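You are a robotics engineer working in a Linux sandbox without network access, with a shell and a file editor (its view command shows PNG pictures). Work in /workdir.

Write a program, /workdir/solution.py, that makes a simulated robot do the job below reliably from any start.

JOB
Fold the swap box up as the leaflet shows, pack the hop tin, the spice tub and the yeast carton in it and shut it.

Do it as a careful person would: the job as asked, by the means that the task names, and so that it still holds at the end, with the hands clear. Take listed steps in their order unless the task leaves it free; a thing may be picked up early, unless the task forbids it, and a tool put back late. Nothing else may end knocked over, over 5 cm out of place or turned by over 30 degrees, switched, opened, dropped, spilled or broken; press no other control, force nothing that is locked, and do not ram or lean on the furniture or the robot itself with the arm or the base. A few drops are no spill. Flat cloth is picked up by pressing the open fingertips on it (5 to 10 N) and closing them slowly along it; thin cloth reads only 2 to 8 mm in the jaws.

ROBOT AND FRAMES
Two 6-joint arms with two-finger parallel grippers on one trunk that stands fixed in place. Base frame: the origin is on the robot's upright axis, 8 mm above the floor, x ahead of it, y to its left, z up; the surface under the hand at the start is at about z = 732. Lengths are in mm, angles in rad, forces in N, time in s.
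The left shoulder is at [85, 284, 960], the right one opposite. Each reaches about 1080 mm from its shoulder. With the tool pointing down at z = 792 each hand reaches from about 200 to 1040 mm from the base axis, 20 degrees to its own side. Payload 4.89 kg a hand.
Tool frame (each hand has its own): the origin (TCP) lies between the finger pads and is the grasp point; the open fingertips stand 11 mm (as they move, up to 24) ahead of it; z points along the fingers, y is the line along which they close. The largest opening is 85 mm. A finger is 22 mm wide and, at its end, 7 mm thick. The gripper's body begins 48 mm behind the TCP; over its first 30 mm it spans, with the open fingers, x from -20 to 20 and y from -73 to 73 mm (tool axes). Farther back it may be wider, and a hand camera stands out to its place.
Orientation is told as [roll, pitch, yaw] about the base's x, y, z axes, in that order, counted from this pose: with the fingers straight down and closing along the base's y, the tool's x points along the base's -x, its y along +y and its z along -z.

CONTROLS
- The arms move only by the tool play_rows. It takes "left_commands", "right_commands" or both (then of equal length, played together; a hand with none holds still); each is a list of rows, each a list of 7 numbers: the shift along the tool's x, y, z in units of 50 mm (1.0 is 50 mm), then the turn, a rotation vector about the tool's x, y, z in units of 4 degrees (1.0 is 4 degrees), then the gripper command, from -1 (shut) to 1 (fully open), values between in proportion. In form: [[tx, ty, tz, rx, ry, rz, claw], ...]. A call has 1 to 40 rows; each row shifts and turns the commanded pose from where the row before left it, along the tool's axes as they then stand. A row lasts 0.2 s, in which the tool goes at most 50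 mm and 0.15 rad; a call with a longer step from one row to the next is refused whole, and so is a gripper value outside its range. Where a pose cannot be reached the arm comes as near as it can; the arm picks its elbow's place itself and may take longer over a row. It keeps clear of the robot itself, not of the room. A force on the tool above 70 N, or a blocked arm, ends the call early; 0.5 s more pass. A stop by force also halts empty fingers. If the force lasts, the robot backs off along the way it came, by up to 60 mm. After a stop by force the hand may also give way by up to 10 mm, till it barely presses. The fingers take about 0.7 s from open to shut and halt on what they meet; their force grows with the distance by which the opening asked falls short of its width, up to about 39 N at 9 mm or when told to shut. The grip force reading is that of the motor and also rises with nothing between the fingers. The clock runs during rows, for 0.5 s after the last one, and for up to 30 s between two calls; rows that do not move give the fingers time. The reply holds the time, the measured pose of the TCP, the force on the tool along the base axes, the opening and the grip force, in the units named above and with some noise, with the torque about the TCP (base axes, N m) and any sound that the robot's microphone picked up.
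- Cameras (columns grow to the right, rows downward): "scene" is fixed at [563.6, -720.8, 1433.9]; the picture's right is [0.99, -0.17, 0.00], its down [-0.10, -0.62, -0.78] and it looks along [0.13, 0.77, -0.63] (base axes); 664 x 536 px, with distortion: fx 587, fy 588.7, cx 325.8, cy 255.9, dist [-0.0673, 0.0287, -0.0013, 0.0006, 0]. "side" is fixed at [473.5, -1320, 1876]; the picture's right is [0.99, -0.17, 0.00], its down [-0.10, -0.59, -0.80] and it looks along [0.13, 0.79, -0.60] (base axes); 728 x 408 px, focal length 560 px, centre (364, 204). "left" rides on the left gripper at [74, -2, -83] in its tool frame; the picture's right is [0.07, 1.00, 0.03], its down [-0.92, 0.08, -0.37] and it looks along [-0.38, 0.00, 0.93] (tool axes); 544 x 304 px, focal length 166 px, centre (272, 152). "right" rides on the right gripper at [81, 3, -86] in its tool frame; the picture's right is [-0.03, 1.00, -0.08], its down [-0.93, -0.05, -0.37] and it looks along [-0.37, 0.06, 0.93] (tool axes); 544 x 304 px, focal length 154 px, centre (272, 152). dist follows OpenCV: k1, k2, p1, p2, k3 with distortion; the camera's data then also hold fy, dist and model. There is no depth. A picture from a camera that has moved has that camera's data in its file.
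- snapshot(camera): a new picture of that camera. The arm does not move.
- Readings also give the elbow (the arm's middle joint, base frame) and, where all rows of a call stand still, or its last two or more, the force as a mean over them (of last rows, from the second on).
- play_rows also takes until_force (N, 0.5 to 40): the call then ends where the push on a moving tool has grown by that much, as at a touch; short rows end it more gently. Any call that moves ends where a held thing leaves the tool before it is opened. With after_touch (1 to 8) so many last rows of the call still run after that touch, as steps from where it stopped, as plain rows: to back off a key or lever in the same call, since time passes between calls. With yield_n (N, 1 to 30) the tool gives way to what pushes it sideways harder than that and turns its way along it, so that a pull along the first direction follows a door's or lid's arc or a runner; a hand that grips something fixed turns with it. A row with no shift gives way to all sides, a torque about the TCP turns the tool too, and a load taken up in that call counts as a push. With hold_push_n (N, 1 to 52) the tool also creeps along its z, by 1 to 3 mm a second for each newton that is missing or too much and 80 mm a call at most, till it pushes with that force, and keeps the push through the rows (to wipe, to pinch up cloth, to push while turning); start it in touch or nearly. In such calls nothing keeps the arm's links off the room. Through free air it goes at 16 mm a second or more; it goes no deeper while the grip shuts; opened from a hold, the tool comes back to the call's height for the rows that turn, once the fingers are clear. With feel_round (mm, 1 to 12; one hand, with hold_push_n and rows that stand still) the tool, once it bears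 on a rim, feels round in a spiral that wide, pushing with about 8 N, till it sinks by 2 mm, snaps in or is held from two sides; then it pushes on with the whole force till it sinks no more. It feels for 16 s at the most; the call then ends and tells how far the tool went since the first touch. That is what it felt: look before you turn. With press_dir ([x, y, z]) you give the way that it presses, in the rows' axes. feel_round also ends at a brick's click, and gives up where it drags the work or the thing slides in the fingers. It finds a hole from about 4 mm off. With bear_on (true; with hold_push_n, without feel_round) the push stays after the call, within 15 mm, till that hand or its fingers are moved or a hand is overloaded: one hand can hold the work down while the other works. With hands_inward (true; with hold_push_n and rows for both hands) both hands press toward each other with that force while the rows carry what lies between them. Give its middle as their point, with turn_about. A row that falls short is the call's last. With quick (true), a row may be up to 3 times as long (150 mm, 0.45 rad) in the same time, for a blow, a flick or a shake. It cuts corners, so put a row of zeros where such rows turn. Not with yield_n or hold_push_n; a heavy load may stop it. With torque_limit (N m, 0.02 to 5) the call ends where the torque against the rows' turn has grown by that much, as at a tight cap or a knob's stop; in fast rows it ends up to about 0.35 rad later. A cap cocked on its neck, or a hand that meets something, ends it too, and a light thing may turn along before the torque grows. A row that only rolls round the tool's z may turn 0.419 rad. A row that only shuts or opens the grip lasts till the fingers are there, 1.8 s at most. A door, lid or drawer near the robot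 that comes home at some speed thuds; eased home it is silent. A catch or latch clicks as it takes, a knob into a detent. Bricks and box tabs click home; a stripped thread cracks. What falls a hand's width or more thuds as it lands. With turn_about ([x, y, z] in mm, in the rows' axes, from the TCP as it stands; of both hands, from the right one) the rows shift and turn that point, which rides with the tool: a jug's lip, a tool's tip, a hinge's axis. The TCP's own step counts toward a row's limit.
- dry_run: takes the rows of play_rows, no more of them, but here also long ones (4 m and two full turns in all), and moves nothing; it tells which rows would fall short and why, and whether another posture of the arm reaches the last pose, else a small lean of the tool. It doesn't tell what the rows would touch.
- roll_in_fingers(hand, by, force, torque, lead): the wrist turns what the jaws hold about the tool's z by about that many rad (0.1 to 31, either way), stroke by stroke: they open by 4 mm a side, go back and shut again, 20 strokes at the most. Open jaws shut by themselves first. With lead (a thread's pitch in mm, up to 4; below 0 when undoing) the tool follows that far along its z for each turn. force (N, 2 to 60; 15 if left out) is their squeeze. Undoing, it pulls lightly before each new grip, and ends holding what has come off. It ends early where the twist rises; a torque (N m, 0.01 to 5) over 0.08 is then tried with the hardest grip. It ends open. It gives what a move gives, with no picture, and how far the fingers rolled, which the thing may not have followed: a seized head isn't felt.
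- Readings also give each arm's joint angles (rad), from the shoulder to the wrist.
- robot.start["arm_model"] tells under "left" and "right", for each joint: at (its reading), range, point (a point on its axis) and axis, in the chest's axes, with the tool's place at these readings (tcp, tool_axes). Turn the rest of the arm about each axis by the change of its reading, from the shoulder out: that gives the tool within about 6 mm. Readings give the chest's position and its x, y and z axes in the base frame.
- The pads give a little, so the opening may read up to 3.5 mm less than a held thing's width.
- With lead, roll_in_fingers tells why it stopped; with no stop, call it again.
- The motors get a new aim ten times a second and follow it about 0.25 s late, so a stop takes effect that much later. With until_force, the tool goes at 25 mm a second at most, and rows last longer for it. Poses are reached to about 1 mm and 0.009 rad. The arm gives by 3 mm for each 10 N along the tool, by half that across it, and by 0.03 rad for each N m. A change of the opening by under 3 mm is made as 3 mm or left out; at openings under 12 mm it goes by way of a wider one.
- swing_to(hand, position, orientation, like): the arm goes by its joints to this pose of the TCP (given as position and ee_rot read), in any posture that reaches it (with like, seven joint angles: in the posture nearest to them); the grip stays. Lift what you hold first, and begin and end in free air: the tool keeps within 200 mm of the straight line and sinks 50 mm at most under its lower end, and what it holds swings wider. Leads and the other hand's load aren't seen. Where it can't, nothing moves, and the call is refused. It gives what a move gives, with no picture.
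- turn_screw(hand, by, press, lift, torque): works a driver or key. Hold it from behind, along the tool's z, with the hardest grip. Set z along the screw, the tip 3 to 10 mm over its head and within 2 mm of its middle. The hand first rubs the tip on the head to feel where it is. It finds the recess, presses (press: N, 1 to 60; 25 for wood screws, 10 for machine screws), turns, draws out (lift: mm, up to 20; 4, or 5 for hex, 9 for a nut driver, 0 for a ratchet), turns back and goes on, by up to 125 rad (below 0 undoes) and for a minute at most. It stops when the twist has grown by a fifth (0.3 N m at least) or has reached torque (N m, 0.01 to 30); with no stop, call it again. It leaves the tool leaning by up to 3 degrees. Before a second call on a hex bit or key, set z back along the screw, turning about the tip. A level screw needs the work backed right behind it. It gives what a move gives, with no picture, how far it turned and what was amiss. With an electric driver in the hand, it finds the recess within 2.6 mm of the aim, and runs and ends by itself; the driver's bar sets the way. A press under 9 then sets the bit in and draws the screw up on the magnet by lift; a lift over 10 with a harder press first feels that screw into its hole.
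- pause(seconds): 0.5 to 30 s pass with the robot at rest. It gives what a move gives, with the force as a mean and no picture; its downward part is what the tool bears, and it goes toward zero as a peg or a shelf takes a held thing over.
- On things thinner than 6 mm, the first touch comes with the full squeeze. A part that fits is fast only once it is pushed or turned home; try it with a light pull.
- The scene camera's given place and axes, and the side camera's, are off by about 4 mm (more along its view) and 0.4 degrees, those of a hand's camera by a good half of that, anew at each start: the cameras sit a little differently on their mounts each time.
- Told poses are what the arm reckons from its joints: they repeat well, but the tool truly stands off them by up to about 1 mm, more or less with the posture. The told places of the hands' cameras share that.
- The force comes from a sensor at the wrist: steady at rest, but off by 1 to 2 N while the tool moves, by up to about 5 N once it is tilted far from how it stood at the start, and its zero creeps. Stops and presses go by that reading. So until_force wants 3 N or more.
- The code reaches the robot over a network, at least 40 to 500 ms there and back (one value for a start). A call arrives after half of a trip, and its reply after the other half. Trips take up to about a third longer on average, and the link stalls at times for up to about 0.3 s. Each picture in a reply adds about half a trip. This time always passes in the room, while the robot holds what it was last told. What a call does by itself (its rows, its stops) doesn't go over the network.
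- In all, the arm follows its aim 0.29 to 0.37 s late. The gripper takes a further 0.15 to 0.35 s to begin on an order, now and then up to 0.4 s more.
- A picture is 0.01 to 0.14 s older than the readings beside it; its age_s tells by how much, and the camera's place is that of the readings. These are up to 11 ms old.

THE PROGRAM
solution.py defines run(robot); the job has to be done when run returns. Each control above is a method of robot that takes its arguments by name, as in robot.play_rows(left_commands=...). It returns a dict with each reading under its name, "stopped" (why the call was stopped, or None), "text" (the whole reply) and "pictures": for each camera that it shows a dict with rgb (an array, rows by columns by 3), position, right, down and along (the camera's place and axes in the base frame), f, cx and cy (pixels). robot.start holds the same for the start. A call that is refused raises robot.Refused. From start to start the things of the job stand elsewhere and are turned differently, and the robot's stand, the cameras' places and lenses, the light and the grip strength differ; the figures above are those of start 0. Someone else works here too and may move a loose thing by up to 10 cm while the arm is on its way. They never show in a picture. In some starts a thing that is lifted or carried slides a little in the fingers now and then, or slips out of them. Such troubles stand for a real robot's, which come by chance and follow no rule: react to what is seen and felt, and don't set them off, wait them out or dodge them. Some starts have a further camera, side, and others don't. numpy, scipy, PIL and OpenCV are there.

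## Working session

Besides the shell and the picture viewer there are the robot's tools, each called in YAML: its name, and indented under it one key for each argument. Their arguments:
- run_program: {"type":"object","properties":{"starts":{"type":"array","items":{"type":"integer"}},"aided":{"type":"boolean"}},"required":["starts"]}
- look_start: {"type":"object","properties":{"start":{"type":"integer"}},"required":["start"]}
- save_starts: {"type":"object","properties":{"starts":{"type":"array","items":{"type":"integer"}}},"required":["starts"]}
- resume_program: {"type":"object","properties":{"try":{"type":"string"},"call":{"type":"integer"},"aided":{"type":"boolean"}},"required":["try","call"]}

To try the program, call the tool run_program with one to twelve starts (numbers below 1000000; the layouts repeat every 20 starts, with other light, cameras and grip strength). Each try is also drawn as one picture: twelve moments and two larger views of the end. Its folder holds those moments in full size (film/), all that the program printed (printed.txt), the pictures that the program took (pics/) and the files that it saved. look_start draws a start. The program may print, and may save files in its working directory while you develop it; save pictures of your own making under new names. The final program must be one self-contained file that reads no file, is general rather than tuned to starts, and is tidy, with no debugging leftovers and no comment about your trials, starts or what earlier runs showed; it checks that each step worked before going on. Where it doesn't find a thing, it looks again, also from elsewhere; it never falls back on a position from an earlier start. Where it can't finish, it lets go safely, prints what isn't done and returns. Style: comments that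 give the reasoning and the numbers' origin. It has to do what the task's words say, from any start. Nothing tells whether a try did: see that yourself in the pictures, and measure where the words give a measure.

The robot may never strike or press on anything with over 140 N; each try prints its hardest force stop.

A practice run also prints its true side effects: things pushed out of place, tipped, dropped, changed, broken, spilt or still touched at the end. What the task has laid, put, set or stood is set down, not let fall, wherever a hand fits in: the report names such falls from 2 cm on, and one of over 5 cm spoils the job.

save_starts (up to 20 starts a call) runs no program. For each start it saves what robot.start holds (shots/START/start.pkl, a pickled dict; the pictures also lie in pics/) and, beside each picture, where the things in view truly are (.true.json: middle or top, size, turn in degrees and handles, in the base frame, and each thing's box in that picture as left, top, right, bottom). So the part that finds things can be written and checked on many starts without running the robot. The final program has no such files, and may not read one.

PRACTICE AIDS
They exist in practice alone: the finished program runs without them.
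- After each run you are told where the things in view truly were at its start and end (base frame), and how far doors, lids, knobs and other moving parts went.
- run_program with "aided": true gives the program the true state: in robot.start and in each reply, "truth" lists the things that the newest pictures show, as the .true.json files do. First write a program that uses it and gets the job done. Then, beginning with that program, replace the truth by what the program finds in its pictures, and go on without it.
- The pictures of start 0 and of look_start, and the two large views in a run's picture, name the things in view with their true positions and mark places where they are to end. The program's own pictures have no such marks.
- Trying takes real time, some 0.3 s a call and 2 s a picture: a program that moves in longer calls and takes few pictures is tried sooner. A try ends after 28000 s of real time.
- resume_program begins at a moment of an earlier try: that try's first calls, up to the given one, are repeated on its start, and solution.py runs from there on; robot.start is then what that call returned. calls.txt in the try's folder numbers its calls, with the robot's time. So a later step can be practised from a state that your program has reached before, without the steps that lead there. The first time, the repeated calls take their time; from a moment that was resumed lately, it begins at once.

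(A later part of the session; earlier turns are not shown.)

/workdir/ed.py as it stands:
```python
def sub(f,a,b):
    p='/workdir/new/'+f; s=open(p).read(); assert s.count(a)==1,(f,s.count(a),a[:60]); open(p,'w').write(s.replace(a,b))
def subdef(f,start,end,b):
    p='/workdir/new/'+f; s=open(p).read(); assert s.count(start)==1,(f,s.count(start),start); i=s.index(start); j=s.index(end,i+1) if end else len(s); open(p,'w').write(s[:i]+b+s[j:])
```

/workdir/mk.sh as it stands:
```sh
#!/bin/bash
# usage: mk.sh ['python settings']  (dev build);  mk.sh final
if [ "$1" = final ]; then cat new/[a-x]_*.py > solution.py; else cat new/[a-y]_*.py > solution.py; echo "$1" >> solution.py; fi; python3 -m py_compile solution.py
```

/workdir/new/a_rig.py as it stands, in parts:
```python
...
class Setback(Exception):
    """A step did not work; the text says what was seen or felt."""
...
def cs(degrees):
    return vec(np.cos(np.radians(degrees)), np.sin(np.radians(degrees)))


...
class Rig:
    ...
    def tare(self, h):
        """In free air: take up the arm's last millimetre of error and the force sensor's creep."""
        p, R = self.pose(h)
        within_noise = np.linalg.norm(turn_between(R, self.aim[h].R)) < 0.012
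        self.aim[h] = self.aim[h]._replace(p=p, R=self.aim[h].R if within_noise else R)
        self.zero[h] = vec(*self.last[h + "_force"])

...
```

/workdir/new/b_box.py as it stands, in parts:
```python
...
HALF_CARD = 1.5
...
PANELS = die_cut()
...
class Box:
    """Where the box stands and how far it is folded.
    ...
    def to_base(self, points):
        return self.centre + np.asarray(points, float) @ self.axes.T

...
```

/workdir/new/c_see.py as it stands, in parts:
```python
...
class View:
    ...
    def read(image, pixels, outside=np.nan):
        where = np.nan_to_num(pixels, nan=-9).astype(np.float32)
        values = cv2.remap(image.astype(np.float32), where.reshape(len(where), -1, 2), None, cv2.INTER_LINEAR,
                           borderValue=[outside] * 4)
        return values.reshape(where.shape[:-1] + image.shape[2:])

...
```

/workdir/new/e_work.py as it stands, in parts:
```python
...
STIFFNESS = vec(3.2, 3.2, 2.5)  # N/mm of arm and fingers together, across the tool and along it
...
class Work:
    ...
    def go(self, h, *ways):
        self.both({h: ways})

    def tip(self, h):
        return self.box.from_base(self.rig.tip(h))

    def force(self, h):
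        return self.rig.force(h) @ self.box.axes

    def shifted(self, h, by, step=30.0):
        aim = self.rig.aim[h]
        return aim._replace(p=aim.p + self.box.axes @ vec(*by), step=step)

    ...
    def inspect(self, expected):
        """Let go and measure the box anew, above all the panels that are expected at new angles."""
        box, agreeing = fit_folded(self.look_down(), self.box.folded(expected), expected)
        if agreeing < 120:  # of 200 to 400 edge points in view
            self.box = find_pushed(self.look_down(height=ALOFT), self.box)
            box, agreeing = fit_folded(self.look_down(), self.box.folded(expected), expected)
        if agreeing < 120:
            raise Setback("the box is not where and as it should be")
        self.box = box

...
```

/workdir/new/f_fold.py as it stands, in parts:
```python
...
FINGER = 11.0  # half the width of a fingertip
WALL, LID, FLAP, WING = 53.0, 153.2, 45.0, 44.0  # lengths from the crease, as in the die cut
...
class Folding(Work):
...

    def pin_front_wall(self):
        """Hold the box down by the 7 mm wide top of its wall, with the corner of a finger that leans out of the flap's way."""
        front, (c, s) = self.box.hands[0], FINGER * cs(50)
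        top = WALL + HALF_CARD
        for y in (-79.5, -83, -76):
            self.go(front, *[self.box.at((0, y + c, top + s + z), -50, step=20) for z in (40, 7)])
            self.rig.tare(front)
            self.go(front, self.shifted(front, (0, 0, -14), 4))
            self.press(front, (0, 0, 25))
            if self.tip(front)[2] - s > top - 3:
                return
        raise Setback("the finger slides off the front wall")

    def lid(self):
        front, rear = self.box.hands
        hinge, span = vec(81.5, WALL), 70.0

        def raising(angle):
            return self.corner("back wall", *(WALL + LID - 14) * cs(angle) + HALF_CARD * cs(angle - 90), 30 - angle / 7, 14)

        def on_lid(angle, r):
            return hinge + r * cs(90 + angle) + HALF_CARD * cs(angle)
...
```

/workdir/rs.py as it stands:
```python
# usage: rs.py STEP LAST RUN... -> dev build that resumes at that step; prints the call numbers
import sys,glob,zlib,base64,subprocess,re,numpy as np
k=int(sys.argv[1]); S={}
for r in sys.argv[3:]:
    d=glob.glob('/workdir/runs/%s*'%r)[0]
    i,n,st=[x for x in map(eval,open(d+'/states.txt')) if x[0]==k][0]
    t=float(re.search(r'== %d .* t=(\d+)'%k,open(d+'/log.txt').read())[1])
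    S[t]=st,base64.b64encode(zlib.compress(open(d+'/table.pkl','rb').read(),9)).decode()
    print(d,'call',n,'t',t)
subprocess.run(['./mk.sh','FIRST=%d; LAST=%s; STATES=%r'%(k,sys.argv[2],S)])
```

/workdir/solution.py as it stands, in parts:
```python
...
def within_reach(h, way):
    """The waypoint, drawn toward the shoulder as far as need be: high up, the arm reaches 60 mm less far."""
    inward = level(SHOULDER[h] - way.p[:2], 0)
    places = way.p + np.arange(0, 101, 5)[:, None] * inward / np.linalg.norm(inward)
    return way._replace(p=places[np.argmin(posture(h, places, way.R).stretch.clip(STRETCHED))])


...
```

```bash
cd /workdir && cut -c1-170 runs/051*/log.txt | head -50
```

```text
== 15 shut the lid #0 t=695
#1 699s shut/inspect/look_down F [  -0.2 -109.8  233.1] [ 0.2  0.8 -0.2] K [ -0.4 249.9 232.5] [-0.4  0.5  0.3] bw=55 fbe=84 fs=90 fwg=95 f=39 fw=90 iw=85 l=16 nbe=86 ns=
#4 702s shut/inspect/look_down F [   0.2 -110.8  275.1] [ 0.2 -0.5 -0.1] K [  0.1 250.3 275.2] [-0.1  0.   0. ] BOX [  -3.2 -120.4    0.7    0.3]
#7 705s shut/inspect/look_down F [  -0.4 -109.5  232.6] [-0.4  0.6  0.7] K [  0.1 249.4 233.1] [0.5 0.1 0.2] ffe=90 nfe=90 BOX [ -3.2 -10.4   0.7   0.3]
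  SEEN 376 [-0.2 -4.2  0.7  0.5] nwg 100/95 f 51/39 bw 30/55 l 13/16
#10 710s shut/lid/pin_front_wall F [ -0.3 -72.   69.7] [-0.3  0.2 -0.2] BOX [-0.2 -4.2  0.7  0.5]
#11 711s shut/lid/pin_front_wall F [ -0.  -71.7  59. ] [0.8 0.8 8.7] BOX [-0.2 -4.2  0.7  0.5]
#12 712s shut/lid/pin_front_wall/press F [  0.  -71.8  59.1] [ 4.3  3.6 30.5] BOX [-0.2 -4.2  0.7  0.5]
#13 713s shut/lid/pin_front_wall/press F [ -0.  -71.7  59. ] [-0.8  0.5 23. ] BOX [-0.2 -4.2  0.7  0.5]
#14 715s shut/lid/pin_front_wall F [  0.5 -75.9  71. ] [-0.8 -0.3  0.9] BOX [-0.2 -4.2  0.7  0.5]
#15 717s shut/lid/pin_front_wall F [  0.6 -76.1  57.8] [0.9 0.4 2. ] BOX [-0.2 -4.2  0.7  0.5]
#16 718s shut/lid/pin_front_wall/press F [  0.3 -76.7  57.7] [ 6.2  2.7 32.4] BOX [-0.2 -4.2  1.7  0.5]
#17 719s shut/lid/pin_front_wall/press F [  0.2 -76.5  57.7] [-0.1  0.8 22. ] BOX [-0.2 -4.2  0.7  0.5]
#18 721s shut/lid/pin_front_wall F [ -0.8 -69.1  69.7] [ 0.3 -0.3 -0.7] BOX [-0.2 -4.2  0.7  0.5]
#19 722s shut/lid/pin_front_wall F [ -0.7 -69.3  58.8] [ 0.1  3.8 10.4] BOX [-0.2 -4.2  0.7  0.5]
#20 724s shut/lid/pin_front_wall/press F [ -0.7 -69.1  58.7] [ 5.1  1.  29.5] BOX [-0.2 -4.2  0.7  0.5]
#21 724s shut/lid/pin_front_wall/press F [ -0.8 -69.1  58.8] [ 0.3  0.6 22.6] BOX [-0.2 -4.2  0.7  0.5]
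!! SETBACK the finger slides off the front wall
shut the lid: the finger slides off the front wall
#22 726s back_off F [  0.  -70.2 149.8] [ 0.3  0.6 -0.4] K [  2.6 255.9 233.3] [-0.5  0.2  0.2] BOX [-0.2 -4.2  0.7  0.5]
== 15 shut the lid #22 t=726
#23 731s shut/inspect/look_down F [   0.7 -110.7  225.8] [ 1.1 -0.1 -0.6] K [ -0.2 250.6 225.8] [-0.1 -0.3 -0.3] BOX [-0.2 -4.2  0.7  0.5]
  SEEN 365 [-0.2 -4.1  0.7  0.4] nwg 101/95 fwg 99/95 f 53/39 bw 32/55 l 10/16
#26 736s shut/lid/pin_front_wall F [ -0.6 -72.   69.5] [-0.4  0.2  0.5] BOX [-0.2 -4.1  0.7  0.4]
#27 737s shut/lid/pin_front_wall F [ -0.4 -72.   58.9] [ 1.5  1.1 10.1] BOX [-0.2 -4.1  0.7  0.4]
#28 738s shut/lid/pin_front_wall/press F [ -0.3 -72.   58.8] [ 2.5  2.  29.5] BOX [-0.2 -4.1  0.7  0.4]
#29 739s shut/lid/pin_front_wall/press F [ -0.4 -72.   58.8] [-0.5  0.5 23. ] BOX [-0.2 -4.1  0.7  0.4]
#30 741s shut/lid/pin_front_wall F [ -0.1 -75.9  69.9] [0.  0.2 1. ] BOX [-0.2 -4.1  0.7  0.4]
#31 743s shut/lid/pin_front_wall F [  0.2 -76.2  57.9] [0.2 0.1 2.7] BOX [-0.2 -4.1  0.7  0.4]
#32 744s shut/lid/pin_front_wall/press F [  0.1 -76.5  57.8] [ 5.5  3.  32.4] BOX [-0.3 -5.1  1.7  0.4]
#33 745s shut/lid/pin_front_wall/press F [ -0.1 -76.3  57.8] [-1.   0.7 21.9] BOX [-0.3 -5.1  0.7  0.4]
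#34 747s shut/lid/pin_front_wall F [ -0.  -69.1  70.3] [-1.1  0.1 -0.8] BOX [-0.3 -5.1  0.7  0.4]
#35 748s shut/lid/pin_front_wall F [ -0.1 -69.4  58.8] [1.8 0.2 6.9] BOX [-0.3 -5.1  0.7  0.4]
#36 750s shut/lid/pin_front_wall/press F [ -0.1 -69.5  58.8] [ 5.4  3.  30.5] BOX [-0.3 -5.1  0.7  0.4]
#37 751s shut/lid/pin_front_wall/press F [ -0.2 -69.4  58.8] [ 0.1  0.1 22.9] BOX [-0.3 -5.1  0.7  0.4]
!! SETBACK the finger slides off the front wall
shut the lid: the finger slides off the front wall
#38 753s back_off F [ -0.5 -70.1 150. ] [ 1.2 -0.2 -1. ] K [  0.7 251.1 226.1] [0.3 0.1 0.2] BOX [-0.3 -5.1  0.7  0.4]
== 15 shut the lid #38 t=753
#39 757s shut/inspect/look_down F [  -0.1 -110.3  224.7] [ 1.5 -0.3 -0.9] K [ -0.1 250.1 225.2] [ 0.   0.2 -0.5] BOX [-0.3 -5.1  0.7  0.4]
  SEEN 348 [-0.5 -4.7  0.7  0.2] nwg 102/95 fwg 99/95 f 55/39 bw 32/55 l 9/16
#42 762s shut/lid/pin_front_wall F [  0.2 -71.7  70.1] [-1.   0.   1.1] BOX [-0.5 -4.7  0.7  0.2]
#43 764s shut/lid/pin_front_wall F [  0.1 -71.9  58.9] [1.6 0.5 8.5] BOX [-0.5 -4.7  0.7  0.2]
#44 765s shut/lid/pin_front_wall/press F [  0.2 -72.   58.9] [ 5.   3.1 31. ] BOX [-0.5 -4.7  0.7  0.2]
#45 766s shut/lid/pin_front_wall/press F [  0.1 -72.   58.9] [-0.3  0.5 23.3] BOX [-0.5 -4.7  0.7  0.2]
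#46 768s shut/lid/pin_front_wall F [ -0.2 -76.5  70. ] [ 0.2  0.2 -0.3] BOX [-0.5 -4.7  0.7  0.2]
#47 769s shut/lid/pin_front_wall F [ -0.5 -76.7  57.7] [ 0.3 -0.1  4.3] BOX [-0.5 -4.7  0.7  0.2]
#48 770s shut/lid/pin_front_wall/press F [ -0.5 -77.2  57.2] [ 4.5  1.7 29. ] BOX [-0.5 -4.7  0.7  0.2]
#49 771s shut/lid/pin_front_wall/press F [ -0.5 -77.2  57.1] [-0.4 -0.4 22.5] BOX [-0.5 -4.7  0.7  0.2]
#50 773s shut/lid/pin_front_wall F [ -0.6 -68.9  70.7] [-0.1 -0.1  0.1] BOX [-0.5 -4.7  0.7  0.2]
```

```bash
cd /workdir && cat > /tmp/e.py <<'E'
exec(open('/workdir/ed.py').read())
sub('f_fold.py','-50, step=20) for z in (40, 7)','-50, step=20, roll=-90) for z in (40, 7)')
E
python3 /tmp/e.py; python3 rs.py 15 99 050_start104
```

```text
/workdir/runs/050_start104 call 274 t 654.0
```

resume_program:
  try: "050_start104"
  call: 290
  aided: true

```text
start 104: the program ran to its end; ended at 886 s after 95 calls; force stops 0; side effects: none; picture: runs/052_start104/film.png
truly, at the start (base frame, mm): swap box middle [587.0, 218.0, 740.0], turned -158.0 degrees; hop tin middle [579.0, -231.0, 750.0], turned -29.0 degrees; swap box inside top [588.0, 216.0, 742.0], turned -158.0 degrees; spice tub middle [414.0, 458.0, 751.0], turned -161.0 degrees; yeast carton middle [639.0, 656.0, 749.0], turned 153.0 degrees; swap box right back ear middle [522.0, 76.0, 740.0], turned to 0.0 degrees (shut 90.0, open 0.0); swap box right lid wing middle [571.0, -19.0, 740.0], turned to 0.0 degrees (shut 90.0, open 0.0); swap box inner wall middle [525.0, 374.0, 740.0], turned to -0.0 degrees (shut 90.0, open 0.0); swap box wall top middle [536.0, 346.0, 740.0], turned to -0.0 degrees (shut 90.0, open 0.0); swap box right side middle [482.0, 176.0, 740.0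], turned to -0.0 degrees (shut 90.0, open 0.0); swap box right front ear middle [442.0, 276.0, 740.0], turned to -0.0 degrees (shut 90.0, open 0.0); swap box front wall middle [547.0, 319.0, 740.0], turned to -0.0 degrees (shut 90.0, open 0.0); swap box back wall middle [627.0, 117.0, 740.0], turned to -0.0 degrees (shut 90.0, open 0.0); swap box lid middle [665.0, 22.0, 740.0], turned to 0.0 degrees (shut 90.0, open 0.0); swap box left front ear middle [652.0, 360.0, 740.0], turned to -0.0 degrees (shut 90.0, open 0.0); swap box lid flap middle [702.0, -70.0, 740.0], turned to 0.0 degrees (shut 90.0, open 0.0)
truly, at the end (base frame, mm): swap box middle [570.0, 344.0, 740.0], turned -171.0 degrees; yeast carton middle [575.0, 298.0, 752.0], turned -172.0 degrees; swap box wall top middle [559.0, 421.0, 793.0], turned to 92.8 degrees (shut 90.0, open 0.0); swap box lid flap middle [560.0, 413.0, 788.0], turned to 91.4 degrees (shut 90.0, open 0.0); swap box front wall middle [558.0, 424.0, 767.0], turned to 89.5 degrees (shut 90.0, open 0.0); swap box inner wall middle [559.0, 417.0, 767.0], turned to 86.5 degrees (shut 90.0, open 0.0); swap box back wall middle [583.0, 262.0, 767.0], turned to 87.1 degrees (shut 90.0, open 0.0); swap box lid middle [572.0, 336.0, 802.0], turned to 86.4 degrees (shut 90.0, open 0.0); swap box right back ear middle [526.0, 257.0, 767.0], turned to 89.5 degrees (shut 90.0, open 0.0); swap box left lid wing middle [651.0, 353.0, 782.0], turned to 93.7 degrees (shut 90.0, open 0.0); swap box right lid wing middle [491.0, 329.0, 782.0], turned to 94.4 degrees (shut 90.0, open 0.0); swap box left side middle [656.0, 357.0, 767.0], turned to 89.8 degrees (shut 90.0, open 0.0); swap box right side middle [485.0, 330.0, 767.0], turned to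 90.1 degrees (shut 90.0, open 0.0); leaflet middle [887.0, 266.0, 871.0], turned -86.0 degrees; empty beer bottle middle [777.0, 703.0, 854.0], turned -100.0 degrees
truly, parts that move: swap box right back ear turns from 90 (shut) to 0 (open) degrees: 0 at the start, 0 to 90 on the way, 89.5 at the end; swap box right lid wing turns from 90 (shut) to 0 (open) degrees: 0 at the start, 0 to 95.2 on the way, 94.4 at the end; swap box inner wall turns from 90 (shut) to 0 (open) degrees: -0 at the start, -0 to 86.5 on the way, 86.5 at the end; swap box wall top turns from 90 (shut) to 0 (open) degrees: -0 at the start, -0 to 94.9 on the way, 92.8 at the end; swap box right side turns from 90 (shut) to 0 (open) degrees: -0 at the start, -0 to 90.2 on the way, 90.1 at the end; swap box right front ear turns from 90 (shut) to 0 (open) degrees: -0 at the start, -0 to -0 on the way, -0 at the end; swap box front wall turns from 90 (shut) to 0 (open) degrees: -0 at the start, -0 to 89.8 on the way, 89.5 at the end; swap box back wall turns from 90 (shut) to 0 (open) degrees: -0 at the start, -0 to 90.5 on the way, 87.1 at the end
```

```bash
cd /workdir && cut -c1-150 runs/052*/log.txt | sed -n '5,34p'
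```

```text
  SEEN 373 [-0.2 -4.3  0.7  0.5] nwg 101/95 f 51/39 bw 30/26 l 13/16
#10 709s shut/lid/pin_front_wall F [ -0.7 -72.2  70.1] [-0.9  0.3  0.4] BOX [-0.2 -4.3  0.7  0.5]
#11 710s shut/lid/pin_front_wall F [ -1.1 -71.1  60.8] [ 3.4  4.  16.8] BOX [-0.2 -4.3  0.7  0.5]
#12 711s shut/lid/pin_front_wall/press F [ -1.2 -70.5  60.3] [ 0.   4.6 24.5] BOX [-0.2 -4.3  0.7  0.5]
#13 712s shut/lid/pin_front_wall/press F [ -1.3 -69.2  58.6] [ 0.5  4.5 18. ] BOX [-0.2 -4.3  3.7  0.5]
#14 713s shut/lid/pin_front_wall/press F [ -0.7 -67.7  53. ] [-0.5  2.2  9.6] BOX [-0.3 -5.3  9.7  0.5]
#15 714s shut/lid/pin_front_wall/press F [ -0.2 -67.4  45.1] [-0.4  2.1  5.8] BOX [ 0.3 -8.4 22.7  0.5]
#16 716s shut/lid/pin_front_wall F [  0.1 -76.3  69.9] [ 0.3 -0.2  0.4] bw=20 l=12 BOX [  0.3 -17.4   0.7   0.5]
#17 718s shut/lid/pin_front_wall F [  0.1 -76.   56.3] [-0.1  0.  -0.9] BOX [  0.3 -17.4   0.7   0.5]
#18 719s shut/lid/pin_front_wall/press F [ -0.4 -76.   48.9] [-0.4  2.7  9.2] BOX [  0.2 -18.4  10.7   0.5]
#19 720s shut/lid/pin_front_wall/press F [ -1.  -75.4  41.8] [0.7 1.8 5.9] bw=22 BOX [ -0.1 -20.4  21.7   0.5]
#20 722s shut/lid/pin_front_wall/press F [ -0.9 -77.2  36.7] [ 1.9 -2.7 16.9] BOX [  0.6 -23.5  29.7   0.5]
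#21 722s shut/lid/pin_front_wall/press F [ -0.7 -79.3  36. ] [ 0.7 -4.6 22.5] BOX [  0.5 -24.5  32.7   0.5]
#22 724s shut/lid/pin_front_wall F [ -0.4 -69.   70.1] [ 0.5 -0.4 -0.8] bw=20 BOX [ -0.2 -30.5   0.7   0.5]
#23 726s shut/lid/pin_front_wall F [ -0.3 -69.   56.8] [0.3 1.3 0.3] BOX [ -0.2 -30.5   0.7   0.5]
#24 727s shut/lid/pin_front_wall/press F [ -0.4 -69.3  46.4] [-0.   0.5  0.4] BOX [ -0.2 -30.5   0.7   0.5]
#25 728s shut/lid/pin_front_wall/press F [ -0.5 -69.4  38.9] [0.7 2.5 8.6] BOX [ -0.2 -30.5   0.7   0.5]
#26 730s shut/lid/pin_front_wall/press F [ -0.6 -69.6  38.3] [ 4.3  2.3 27.7] BOX [ -0.2 -30.5   0.7   0.5]
#27 731s shut/lid/pin_front_wall/press F [ -0.6 -69.3  38.4] [-1.1 -0.6 23. ] BOX [ -0.2 -30.5   0.7   0.5]
!! SETBACK the finger slides off the front wall
shut the lid: the finger slides off the front wall
#28 733s back_off F [ -0.3 -70.  150.6] [-0.1  0.3 -0.7] K [  2.4 255.9 232.9] [ 0.   0.  -0.4] BOX [ -0.2 -30.5   0.7   0.5]
== 15 shut the lid #28 t=733
#29 736s shut/inspect/look_down F [   0.4 -110.3  226.4] [ 0.7 -0.8 -0.5] K [  0.3 250.1 225.5] [-0.3  0.   0.6] BOX [ -0.2 -30.5   0.7   0.5]
  SEEN 323 [-0.9 -3.6  0.7  0. ] nwg 102/95 f 51/39 bw 27/20 l 5/12
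#32 740s shut/lid/pin_front_wall F [ -0.7 -72.2  69.5] [-1.4  0.8  0.8] BOX [-0.9 -3.6  0.7  0. ]
#33 741s shut/lid/pin_front_wall F [  0.  -72.6  62.4] [ 4.   2.6 23.1] BOX [-0.9 -3.6  0.7  0. ]
#34 742s shut/lid/pin_front_wall/press F [  0.1 -72.6  62.3] [ 2.1  2.  23.9] BOX [-0.9 -3.6  0.7  0. ]
#35 752s shut/lid K [  0.1  57.2 169.6] [-0.   0.6  0. ] bw=75 l=36 nbe=89 BOX [-0.9 -3.6  0.7  0. ]
#36 755s shut/lid K [ -0.3  33.4 103.2] [0.3 1.  1.6] bw=90 fbe=90 l=43 BOX [-0.9 -3.6  0.7  0. ]
```

```bash
cd /workdir && cut -c1-125 runs/052*/log.txt | sed -n '35,72p' | grep -v pin_front; tail -2 runs/052*/log.txt
```

```text
#37 761s shut/lid K [-0.1 54.7 66.8] [-1.   2.   0.4] w70.4/0 l=57 BOX [-0.9 -3.6  0.7  0. ]
#38 764s shut/lid F [   0.3 -123.4   91.5] [ 1.   0.1 -0.4] BOX [-1.1 -4.6  0.7  0. ]
#39 766s shut/lid K [-0.8 52.6 64.2] [-0.7  0.2  1.7] w70.4/1 l=61 BOX [-1.3 -6.5  0.7  1. ]
#40 769s shut/lid F [  0.3 -80.3  58.1] [-0.2 -3.7 -0.3] bw=87 f=103 l=63 BOX [-1.2 -5.6  0.7  1. ]
#41 773s shut/lid K [-1.1 48.5 58. ] [1.8 4.5 7.5] w73.3/11 l=80 BOX [-1.1 -4.6  0.7  0. ]
   >> stopped in row 5 (right hand): the held thing left the tool; the commanded pose is now the measured one
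#42 775s shut/lid F [  0.3 -97.9  60.9] [ 0.5 -0.5  0. ] f=93 l=85 BOX [-1.1 -4.6  0.7  0. ]
#43 776s shut/lid F [  -0.3 -105.9   62.2] [0.6 0.1 0.2] K [-0.3 48.6 53.3] [-0.5  0.7  2.8] w70.4/1 BOX [-1.1 -4.6  0.7  0. 
#44 777s shut/lid K [-0.3 46.6 54.5] [ 0.5  0.2 11.8] w73.3/11 f=91 l=86 BOX [-1.1 -4.6  0.7  0. ]
   >> stopped in row 2 (right hand): the held thing left the tool; the commanded pose is now the measured one
#45 779s shut/lid K [-0.1 50.7 57. ] [0.2 0.6 1.8] w70.1/0 BOX [-1.1 -4.6  0.7  0. ]
#46 780s shut/lid F [  -0.2 -106.    62.3] [0.5 0.1 0.3] K [-0.3 50.5 56.5] [ 1.9 -3.9 12.9] w71.7/6 BOX [-1.1 -4.6  0.7  0. 
#47 786s shut/lid/inspect/look_down F [  -0.2 -110.4  130.1] [-0.1  0.4 -0.2] K [  0.1 110.7 130.2] [ 0.1 -0.4 -0.7] BOX [-1.
  SEEN 185 [-0.2 -3.1  0.7 -1. ] nbe 85/90 fbe 84/89 nwg 102/95 f 88/92 l 85/86
!! SETBACK the lid stands at 85 degrees
shut the lid: the lid stands at 85 degrees
#50 788s back_off F [  -0.8 -108.8  149.8] [-0.2 -0.7 -0.3] K [  2.8 112.  150.2] [ 0.1  0.5 -0.2] BOX [-0.2 -3.1  0.7 -1. ]
== 15 shut the lid #50 t=788
#51 790s shut/inspect/look_down F [   0.3 -109.6  129.8] [-0.4 -1.1 -0.3] K [  0.6 110.1 130.2] [0.7 0.2 0.7] BOX [-0.2 -3.1 
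  SEEN 190 [ 0.1 -3.8  0.7 -0.9] nbe 85/90 fbe 84/89 fw 85/90 nwg 102/95 bw 110/87 l 61/86
#58 804s shut/lid K [  0.   34.7 102.8] [-1.2  0.3 -0.1] BOX [ 0.1 -3.8  0.7 -0.9]
#59 810s shut/lid K [ 0.6 56.3 65.3] [-0.4  0.3 -0.7] w70.4/0 BOX [ 0.1 -3.8  0.7 -0.9]
#60 814s shut/lid F [   0.6 -123.4   90.7] [ 1.1  0.5 -2.3] BOX [ 0.1 -3.8  0.7 -0.9]
#61 815s shut/lid K [-0.2 54.7 63.1] [-0.9 -0.3 -0.8] w70.4/0 BOX [ 0.1 -3.8  0.7 -0.9]
#62 819s shut/lid F [ -0.2 -81.3  59.6] [ 0.5 -5.4  2.1]
#63 822s shut/lid K [-1.1 51.8 54.1] [-1.   6.8  5.4] w69.4/7
#64 824s shut/lid F [   0.4 -105.1   61.7] [-0.5  0.1 -0.2] bw=90 f=95 l=83
#65 827s shut/lid K [-1.7 48.9 57. ] [ 0.5  2.3 16.2] w72.3/11 bw=87 f=92 l=86
   >> stopped in row 2 (right hand): the held thing left the tool; the commanded pose is now the measured one
#66 828s shut/lid K [-1.6 51.7 58.3] [0.3 0.5 1.9] w69.4/1
#67 830s shut/lid F [  -0.1 -105.7   62. ] [-0.3  0.  -0.1] K [-1.4 50.2 57.2] [-0.4 -2.7 13.2] w71.7/8
   >> stopped in row 4 (right hand): the held thing left the tool; the commanded pose is now the measured one
#68 831s shut/lid/inspect/look_down F [   0.1 -107.   108.7] [-0.2  0.1 -0.3] K [-1.8 50.  66.5] [-0.5  0.1 -0.6] w69.4/0
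#69 835s shut/lid/inspect/look_down F [   0.1 -109.6  130.1] [-0.3 -0.1 -0.1] K [  0.3 110.6 130.2] [-0.5 -0.7 -0.7]
Not done: shut the lid
END t=886 real=304 bw=87 fbe=89 fs=90 fwg=94 f=91 fw=90 iw=86 l=86 nbe=90 ns=90 nwg=94 wt=93 hop [-39. -47.  13.] t0 spi [ 42. -46.  14.] t0 yea [ 2. 46. 12.] t0
```

```bash
cd /workdir && cat > /tmp/e.py <<'E'
exec(open('/workdir/ed.py').read())
subdef('f_fold.py','    def pin_front_wall(','    def lid(self)','''    def pin_front_wall(self):
        """Hold the box by the top of its wall, with the corner of a finger that leans out of the flap's way."""
        front, at = self.box.hands[0], partial(self.corner, "front wall")
        # That top is 7 mm wide and the cameras may be off by 4, so a nudge first sets the wall against the finger.
        self.go(front, at(20, 90, 5, 35), at(20, 24, 5, 25), at(8, 24, 5), *[at(-1, 24, 5, 3)] * 2)
        nudge = self.tip(front)[1] + FINGER + HALF_CARD - PANELS["front wall"].hinge[1]
        self.box = Box(self.box.to_base((0, nudge, 0)), self.box.yaw, self.box.angles)
        self.go(front, at(20, 24, 5), at(20, 100, 30, 25), at(-18, 100, 50, 25), at(-18, 78, 50, 15))
        self.rig.tare(front)
        self.go(front, at(-18, 62, 50, 4))
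        if self.tip(front)[2] - FINGER * cs(50)[1] < WALL - 1:
            raise Setback("the finger slid off the front wall")
        self.go(front, self.shifted(front, (0, 0, (self.force(front)[2] - 25) / STIFFNESS[2]), 4))

''')
E
python3 /tmp/e.py; python3 rs.py 15 99 050_start104
```

```text
/workdir/runs/050_start104 call 274 t 654.0
```

resume_program:
  try: "050_start104"
  call: 290
  aided: true

```text
start 104: the program ran to its end; ended at 759 s after 29 calls; force stops 0; side effects: none; picture: runs/053_start104/film.png
truly, at the start (base frame, mm): swap box middle [587.0, 218.0, 740.0], turned -158.0 degrees; hop tin middle [579.0, -231.0, 750.0], turned -29.0 degrees; swap box inside top [588.0, 216.0, 742.0], turned -158.0 degrees; spice tub middle [414.0, 458.0, 751.0], turned -161.0 degrees; yeast carton middle [639.0, 656.0, 749.0], turned 153.0 degrees; swap box right back ear middle [522.0, 76.0, 740.0], turned to 0.0 degrees (shut 90.0, open 0.0); swap box right lid wing middle [571.0, -19.0, 740.0], turned to 0.0 degrees (shut 90.0, open 0.0); swap box inner wall middle [525.0, 374.0, 740.0], turned to -0.0 degrees (shut 90.0, open 0.0); swap box wall top middle [536.0, 346.0, 740.0], turned to -0.0 degrees (shut 90.0, open 0.0); swap box right side middle [482.0, 176.0, 740.0], turned to -0.0 degrees (shut 90.0, open 0.0); swap box right front ear middle [442.0, 276.0, 740.0], turned to -0.0 degrees (shut 90.0, open 0.0); swap box front wall middle [547.0, 319.0, 740.0], turned to -0.0 degrees (shut 90.0, open 0.0); swap box back wall middle [627.0, 117.0, 740.0], turned to -0.0 degrees (shut 90.0, open 0.0); swap box lid middle [665.0, 22.0, 740.0], turned to 0.0 degrees (shut 90.0, open 0.0); swap box left front ear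 middle [652.0, 360.0, 740.0], turned to -0.0 degrees (shut 90.0, open 0.0); swap box lid flap middle [702.0, -70.0, 740.0], turned to 0.0 degrees (shut 90.0, open 0.0)
truly, at the end (base frame, mm): swap box middle [575.0, 308.0, 740.0], turned -173.0 degrees; yeast carton middle [578.0, 258.0, 752.0], turned -174.0 degrees; swap box wall top middle [566.0, 386.0, 793.0], turned to 93.9 degrees (shut 90.0, open 0.0); swap box front wall middle [565.0, 389.0, 767.0], turned to 89.5 degrees (shut 90.0, open 0.0); swap box back wall middle [584.0, 226.0, 767.0], turned to 87.8 degrees (shut 90.0, open 0.0); swap box inner wall middle [566.0, 382.0, 767.0], turned to 85.4 degrees (shut 90.0, open 0.0); swap box lid flap middle [567.0, 377.0, 765.0], turned to 85.1 degrees (shut 90.0, open 0.0); swap box right back ear middle [527.0, 223.0, 767.0], turned to 89.5 degrees (shut 90.0, open 0.0); swap box lid middle [575.0, 301.0, 790.0], turned to 94.7 degrees (shut 90.0, open 0.0); swap box right lid wing middle [495.0, 294.0, 769.0], turned to 95.1 degrees (shut 90.0, open 0.0); swap box left lid wing middle [655.0, 312.0, 769.0], turned to 94.6 degrees (shut 90.0, open 0.0); swap box right side middle [489.0, 298.0, 767.0], turned to 90.2 degrees (shut 90.0, open 0.0); swap box left side middle [661.0, 318.0, 767.0], turned to 89.7 degrees (shut 90.0, open 0.0); leaflet middle [887.0, 266.0, 871.0], turned -86.0 degrees; empty beer bottle middle [777.0, 703.0, 854.0], turned -100.0 degrees
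truly, parts that move: swap box right back ear turns from 90 (shut) to 0 (open) degrees: 0 at the start, 0 to 90 on the way, 89.5 at the end; swap box right lid wing turns from 90 (shut) to 0 (open) degrees: 0 at the start, 0 to 95.2 on the way, 95.1 at the end; swap box inner wall turns from 90 (shut) to 0 (open) degrees: -0 at the start, -0 to 85.4 on the way, 85.4 at the end; swap box wall top turns from 90 (shut) to 0 (open) degrees: -0 at the start, -0 to 93.9 on the way, 93.9 at the end; swap box right side turns from 90 (shut) to 0 (open) degrees: -0 at the start, -0 to 90.2 on the way, 90.2 at the end; swap box right front ear turns from 90 (shut) to 0 (open) degrees: -0 at the start, -0 to -0 on the way, -0 at the end; swap box front wall turns from 90 (shut) to 0 (open) degrees: -0 at the start, -0 to 89.5 on the way, 89.5 at the end; swap box back wall turns from 90 (shut) to 0 (open) degrees: -0 at the start, -0 to 90.5 on the way, 87.8 at the end
```

```bash
cd /workdir && cut -c1-140 runs/053*/log.txt | sed -n '5,30p'; tail -1 runs/053*/log.txt
```

```text
  SEEN 373 [-0.2 -4.3  0.7  0.5] nwg 100/95 f 50/39 bw 30/26 l 13/16
#10 710s shut/lid/pin_front_wall F [ -1.  -91.   23.4] [ 0.7 -1.1  0.3] BOX [-0.3  3.8  0.7  0.5]
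#11 713s shut/lid/pin_front_wall F [ -0.7 -70.1  69.4] [-0.7 -0.   0.5]
#12 714s shut/lid/pin_front_wall F [ -0.6 -70.4  62.5] [ 1.9  5.1 30.8]
#13 715s shut/lid/pin_front_wall F [ -0.7 -70.3  62.6] [ 2.3  3.2 22.3]
#14 725s shut/lid K [  0.2  53.4 163. ] [-0.2  0.9  0.4] bw=79 l=36 nbe=89
#15 727s shut/lid K [ -0.2  34.2 103.5] [-0.9  1.4  1.5] bw=90 fbe=90 l=44
#16 733s shut/lid K [-0.3 55.2 66.4] [-1.3  3.2  0.8] w70.4/1 l=59
#17 737s shut/lid F [  -0.1 -122.7   91.5] [ 0.4 -0.6 -0.9]
#18 738s shut/lid K [-0.1 52.5 63.8] [-1.3  1.1  0.9] w70.4/1 l=62 BOX [-0.6 -2.2  0.7 -0.5]
#19 742s shut/lid F [ -0.4 -80.4  58.3] [-0.  -2.8  0.7] bw=88 f=100 l=64 BOX [-0.6 -2.2  0.7 -0.5]
#20 746s shut/lid K [-1.4 49.6 56.3] [1.  6.5 7. ] w72.3/9 l=83 BOX [-1.6 -2.1  0.7  0.5]
   >> stopped in row 4 (right hand): the held thing left the tool; the commanded pose is now the measured one
#21 747s shut/lid F [  0.2 -96.2  60.9] [0.3 0.1 1.5] f=92 l=86 BOX [-1.6 -2.1  0.7  0.5]
#22 748s shut/lid F [   0.2 -106.2   61.9] [0.  0.  1.1] K [-0.6 49.1 52.3] [-0.1  1.4  2.4] w69.4/0 BOX [-1.6 -2.1  0.7  0.5]
#23 750s shut/lid K [ 0.1 48.5 48.4] [-1.2  0.2  3.1] w70.1/1 f=85 l=95 BOX [-1.7 -3.1  0.7  0.5]
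#24 752s shut/lid K [ 0.8 53.5 50.5] [-0.2 -0.2 -0.7] w69.4/0 BOX [-1.6 -2.1  0.7  0.5]
#25 756s shut/lid/inspect/look_down F [  -0. -110.  130.] [ 0.2 -0.1  0.5] K [  0.3 111.1 131.1] [ 0.5 -0.2 -0.3] BOX [-1.6 -2.1  0.7  0.5]
  SEEN 154 [-0.9 -2.   0.7 -0.1] nbe 84/90 fbe 84/90 nwg 100/95 f 88/85 l 92/95
#28 759s back_off F [  -0.5 -109.9  149.9] [0.3 0.4 0.2] K [  2.5 111.1 149.5] [-1.3  0.5 -0.4] BOX [-0.9 -2.   0.7 -0.1]
The box is folded, packed and shut.
END t=759 real=93 bw=88 fbe=90 fs=90 fwg=95 f=85 fw=90 iw=85 l=95 nbe=90 ns=90 nwg=95 wt=94 hop [-38.  -6.  13.] t0 spi [45. -3. 14.] t0 yea
END t=759 real=93 bw=88 fbe=90 fs=90 fwg=95 f=85 fw=90 iw=85 l=95 nbe=90 ns=90 nwg=95 wt=94 hop [-38.  -6.  13.] t0 spi [45. -3. 14.] t0 yea [ 3. 50. 12.] t0
```

```bash
cd /workdir && sed -i 's/agreeing < 120/agreeing < 100/; s/# of 200 to 400 edge points in view/# of 150 to 400 edge points in view/' new/e_work.py && for d in runs/04[7-9]_* runs/050_*; do echo -n "${d:5}: "; grep -h "set_down/travel" $d/log.txt | sed 's/.*travel [FK] \[//; s/\].*//' | awk '$3>60{printf "%d ", $3}'; echo; done | paste - - | column -t -s$'\t'; grep -l "slipped out\|left the tool" runs/04[5-9]_*/log.txt runs/050*/log.txt | xargs grep -h -B3 -A3 "SETBACK.*\(slipped out\|left the tool\)" | cut -c1-150 | head -30
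```

```text
   >> heard: thud
   >> stopped in row 8 (left hand): the held thing left the tool; the commanded pose is now the measured one
#239 556s pack/set_down/travel K [ 46.3 431.2 214.1] [ 0.  -0.3 -0.4] w48.3/0
!! SETBACK stopped in row 8 (left hand): the held thing left the tool; the commanded pose is now the measured one
pack the spice tub: stopped in row 8 (left hand): the held thing left the tool; the commanded pose is now the measured one
#240 557s back_off K [ 46.3 431.  214.1] [-0.2 -0.7 -0.1] w48.3/0 F [ -21.9 -436.5  293.6] [ 0.7  0.4 -0.1]
== 13 pack the spice tub #240 t=557bash: column: command not found
```

```bash
cd /workdir && for d in runs/049_* runs/050_*; do echo -n "${d:5}: "; grep -h "set_down/travel" $d/log.txt | sed 's/.*travel [FK] \[//; s/\].*//' | awk '$3>60{printf "%d ", $3}'; echo; done | paste - -
```

```text
049_start62: 	049_start63: 89 215 273 
049_start68: 	049_start70: 88 273 214 
049_start71: 218 219 90 	049_start72: 215 90 89 
049_start73: 88 216 89 	049_start74: 215 90 88 
049_start75: 89 214 90 	049_start76: 90 89 214 
049_start77: 	049_start78: 273 214 214 90 
050_start100: 273 91 215 	050_start101: 88 89 217 
050_start102: 86 88 89 87 87 	050_start104: 86 88 88 88 
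050_start105: 87 89 90 87 87 	050_start106: 214 91 88 
050_start107: 274 268 274 90 215 	050_start108: 89 274 88 89 90 
050_start109: 219 90 89 	050_start117: 216 89 89 
050_start119: 88 88 88 88 	
```

```bash
cd /workdir && ./mk.sh final && wc solution.py && grep -n "print(\|open(\|truth" solution.py; awk 'length>132' solution.py | wc -l; python3 -m pyflakes solution.py 2>&1 | head
```

```text
 1342  8952 68365 solution.py
1336:                print(f"{text}: {why}")
1339:            print("Not done:", ", ".join(text for text, _ in steps[i:]))
1342:    print("The box is folded, packed and shut.")
1
python3.13: No module named pyflakes
```

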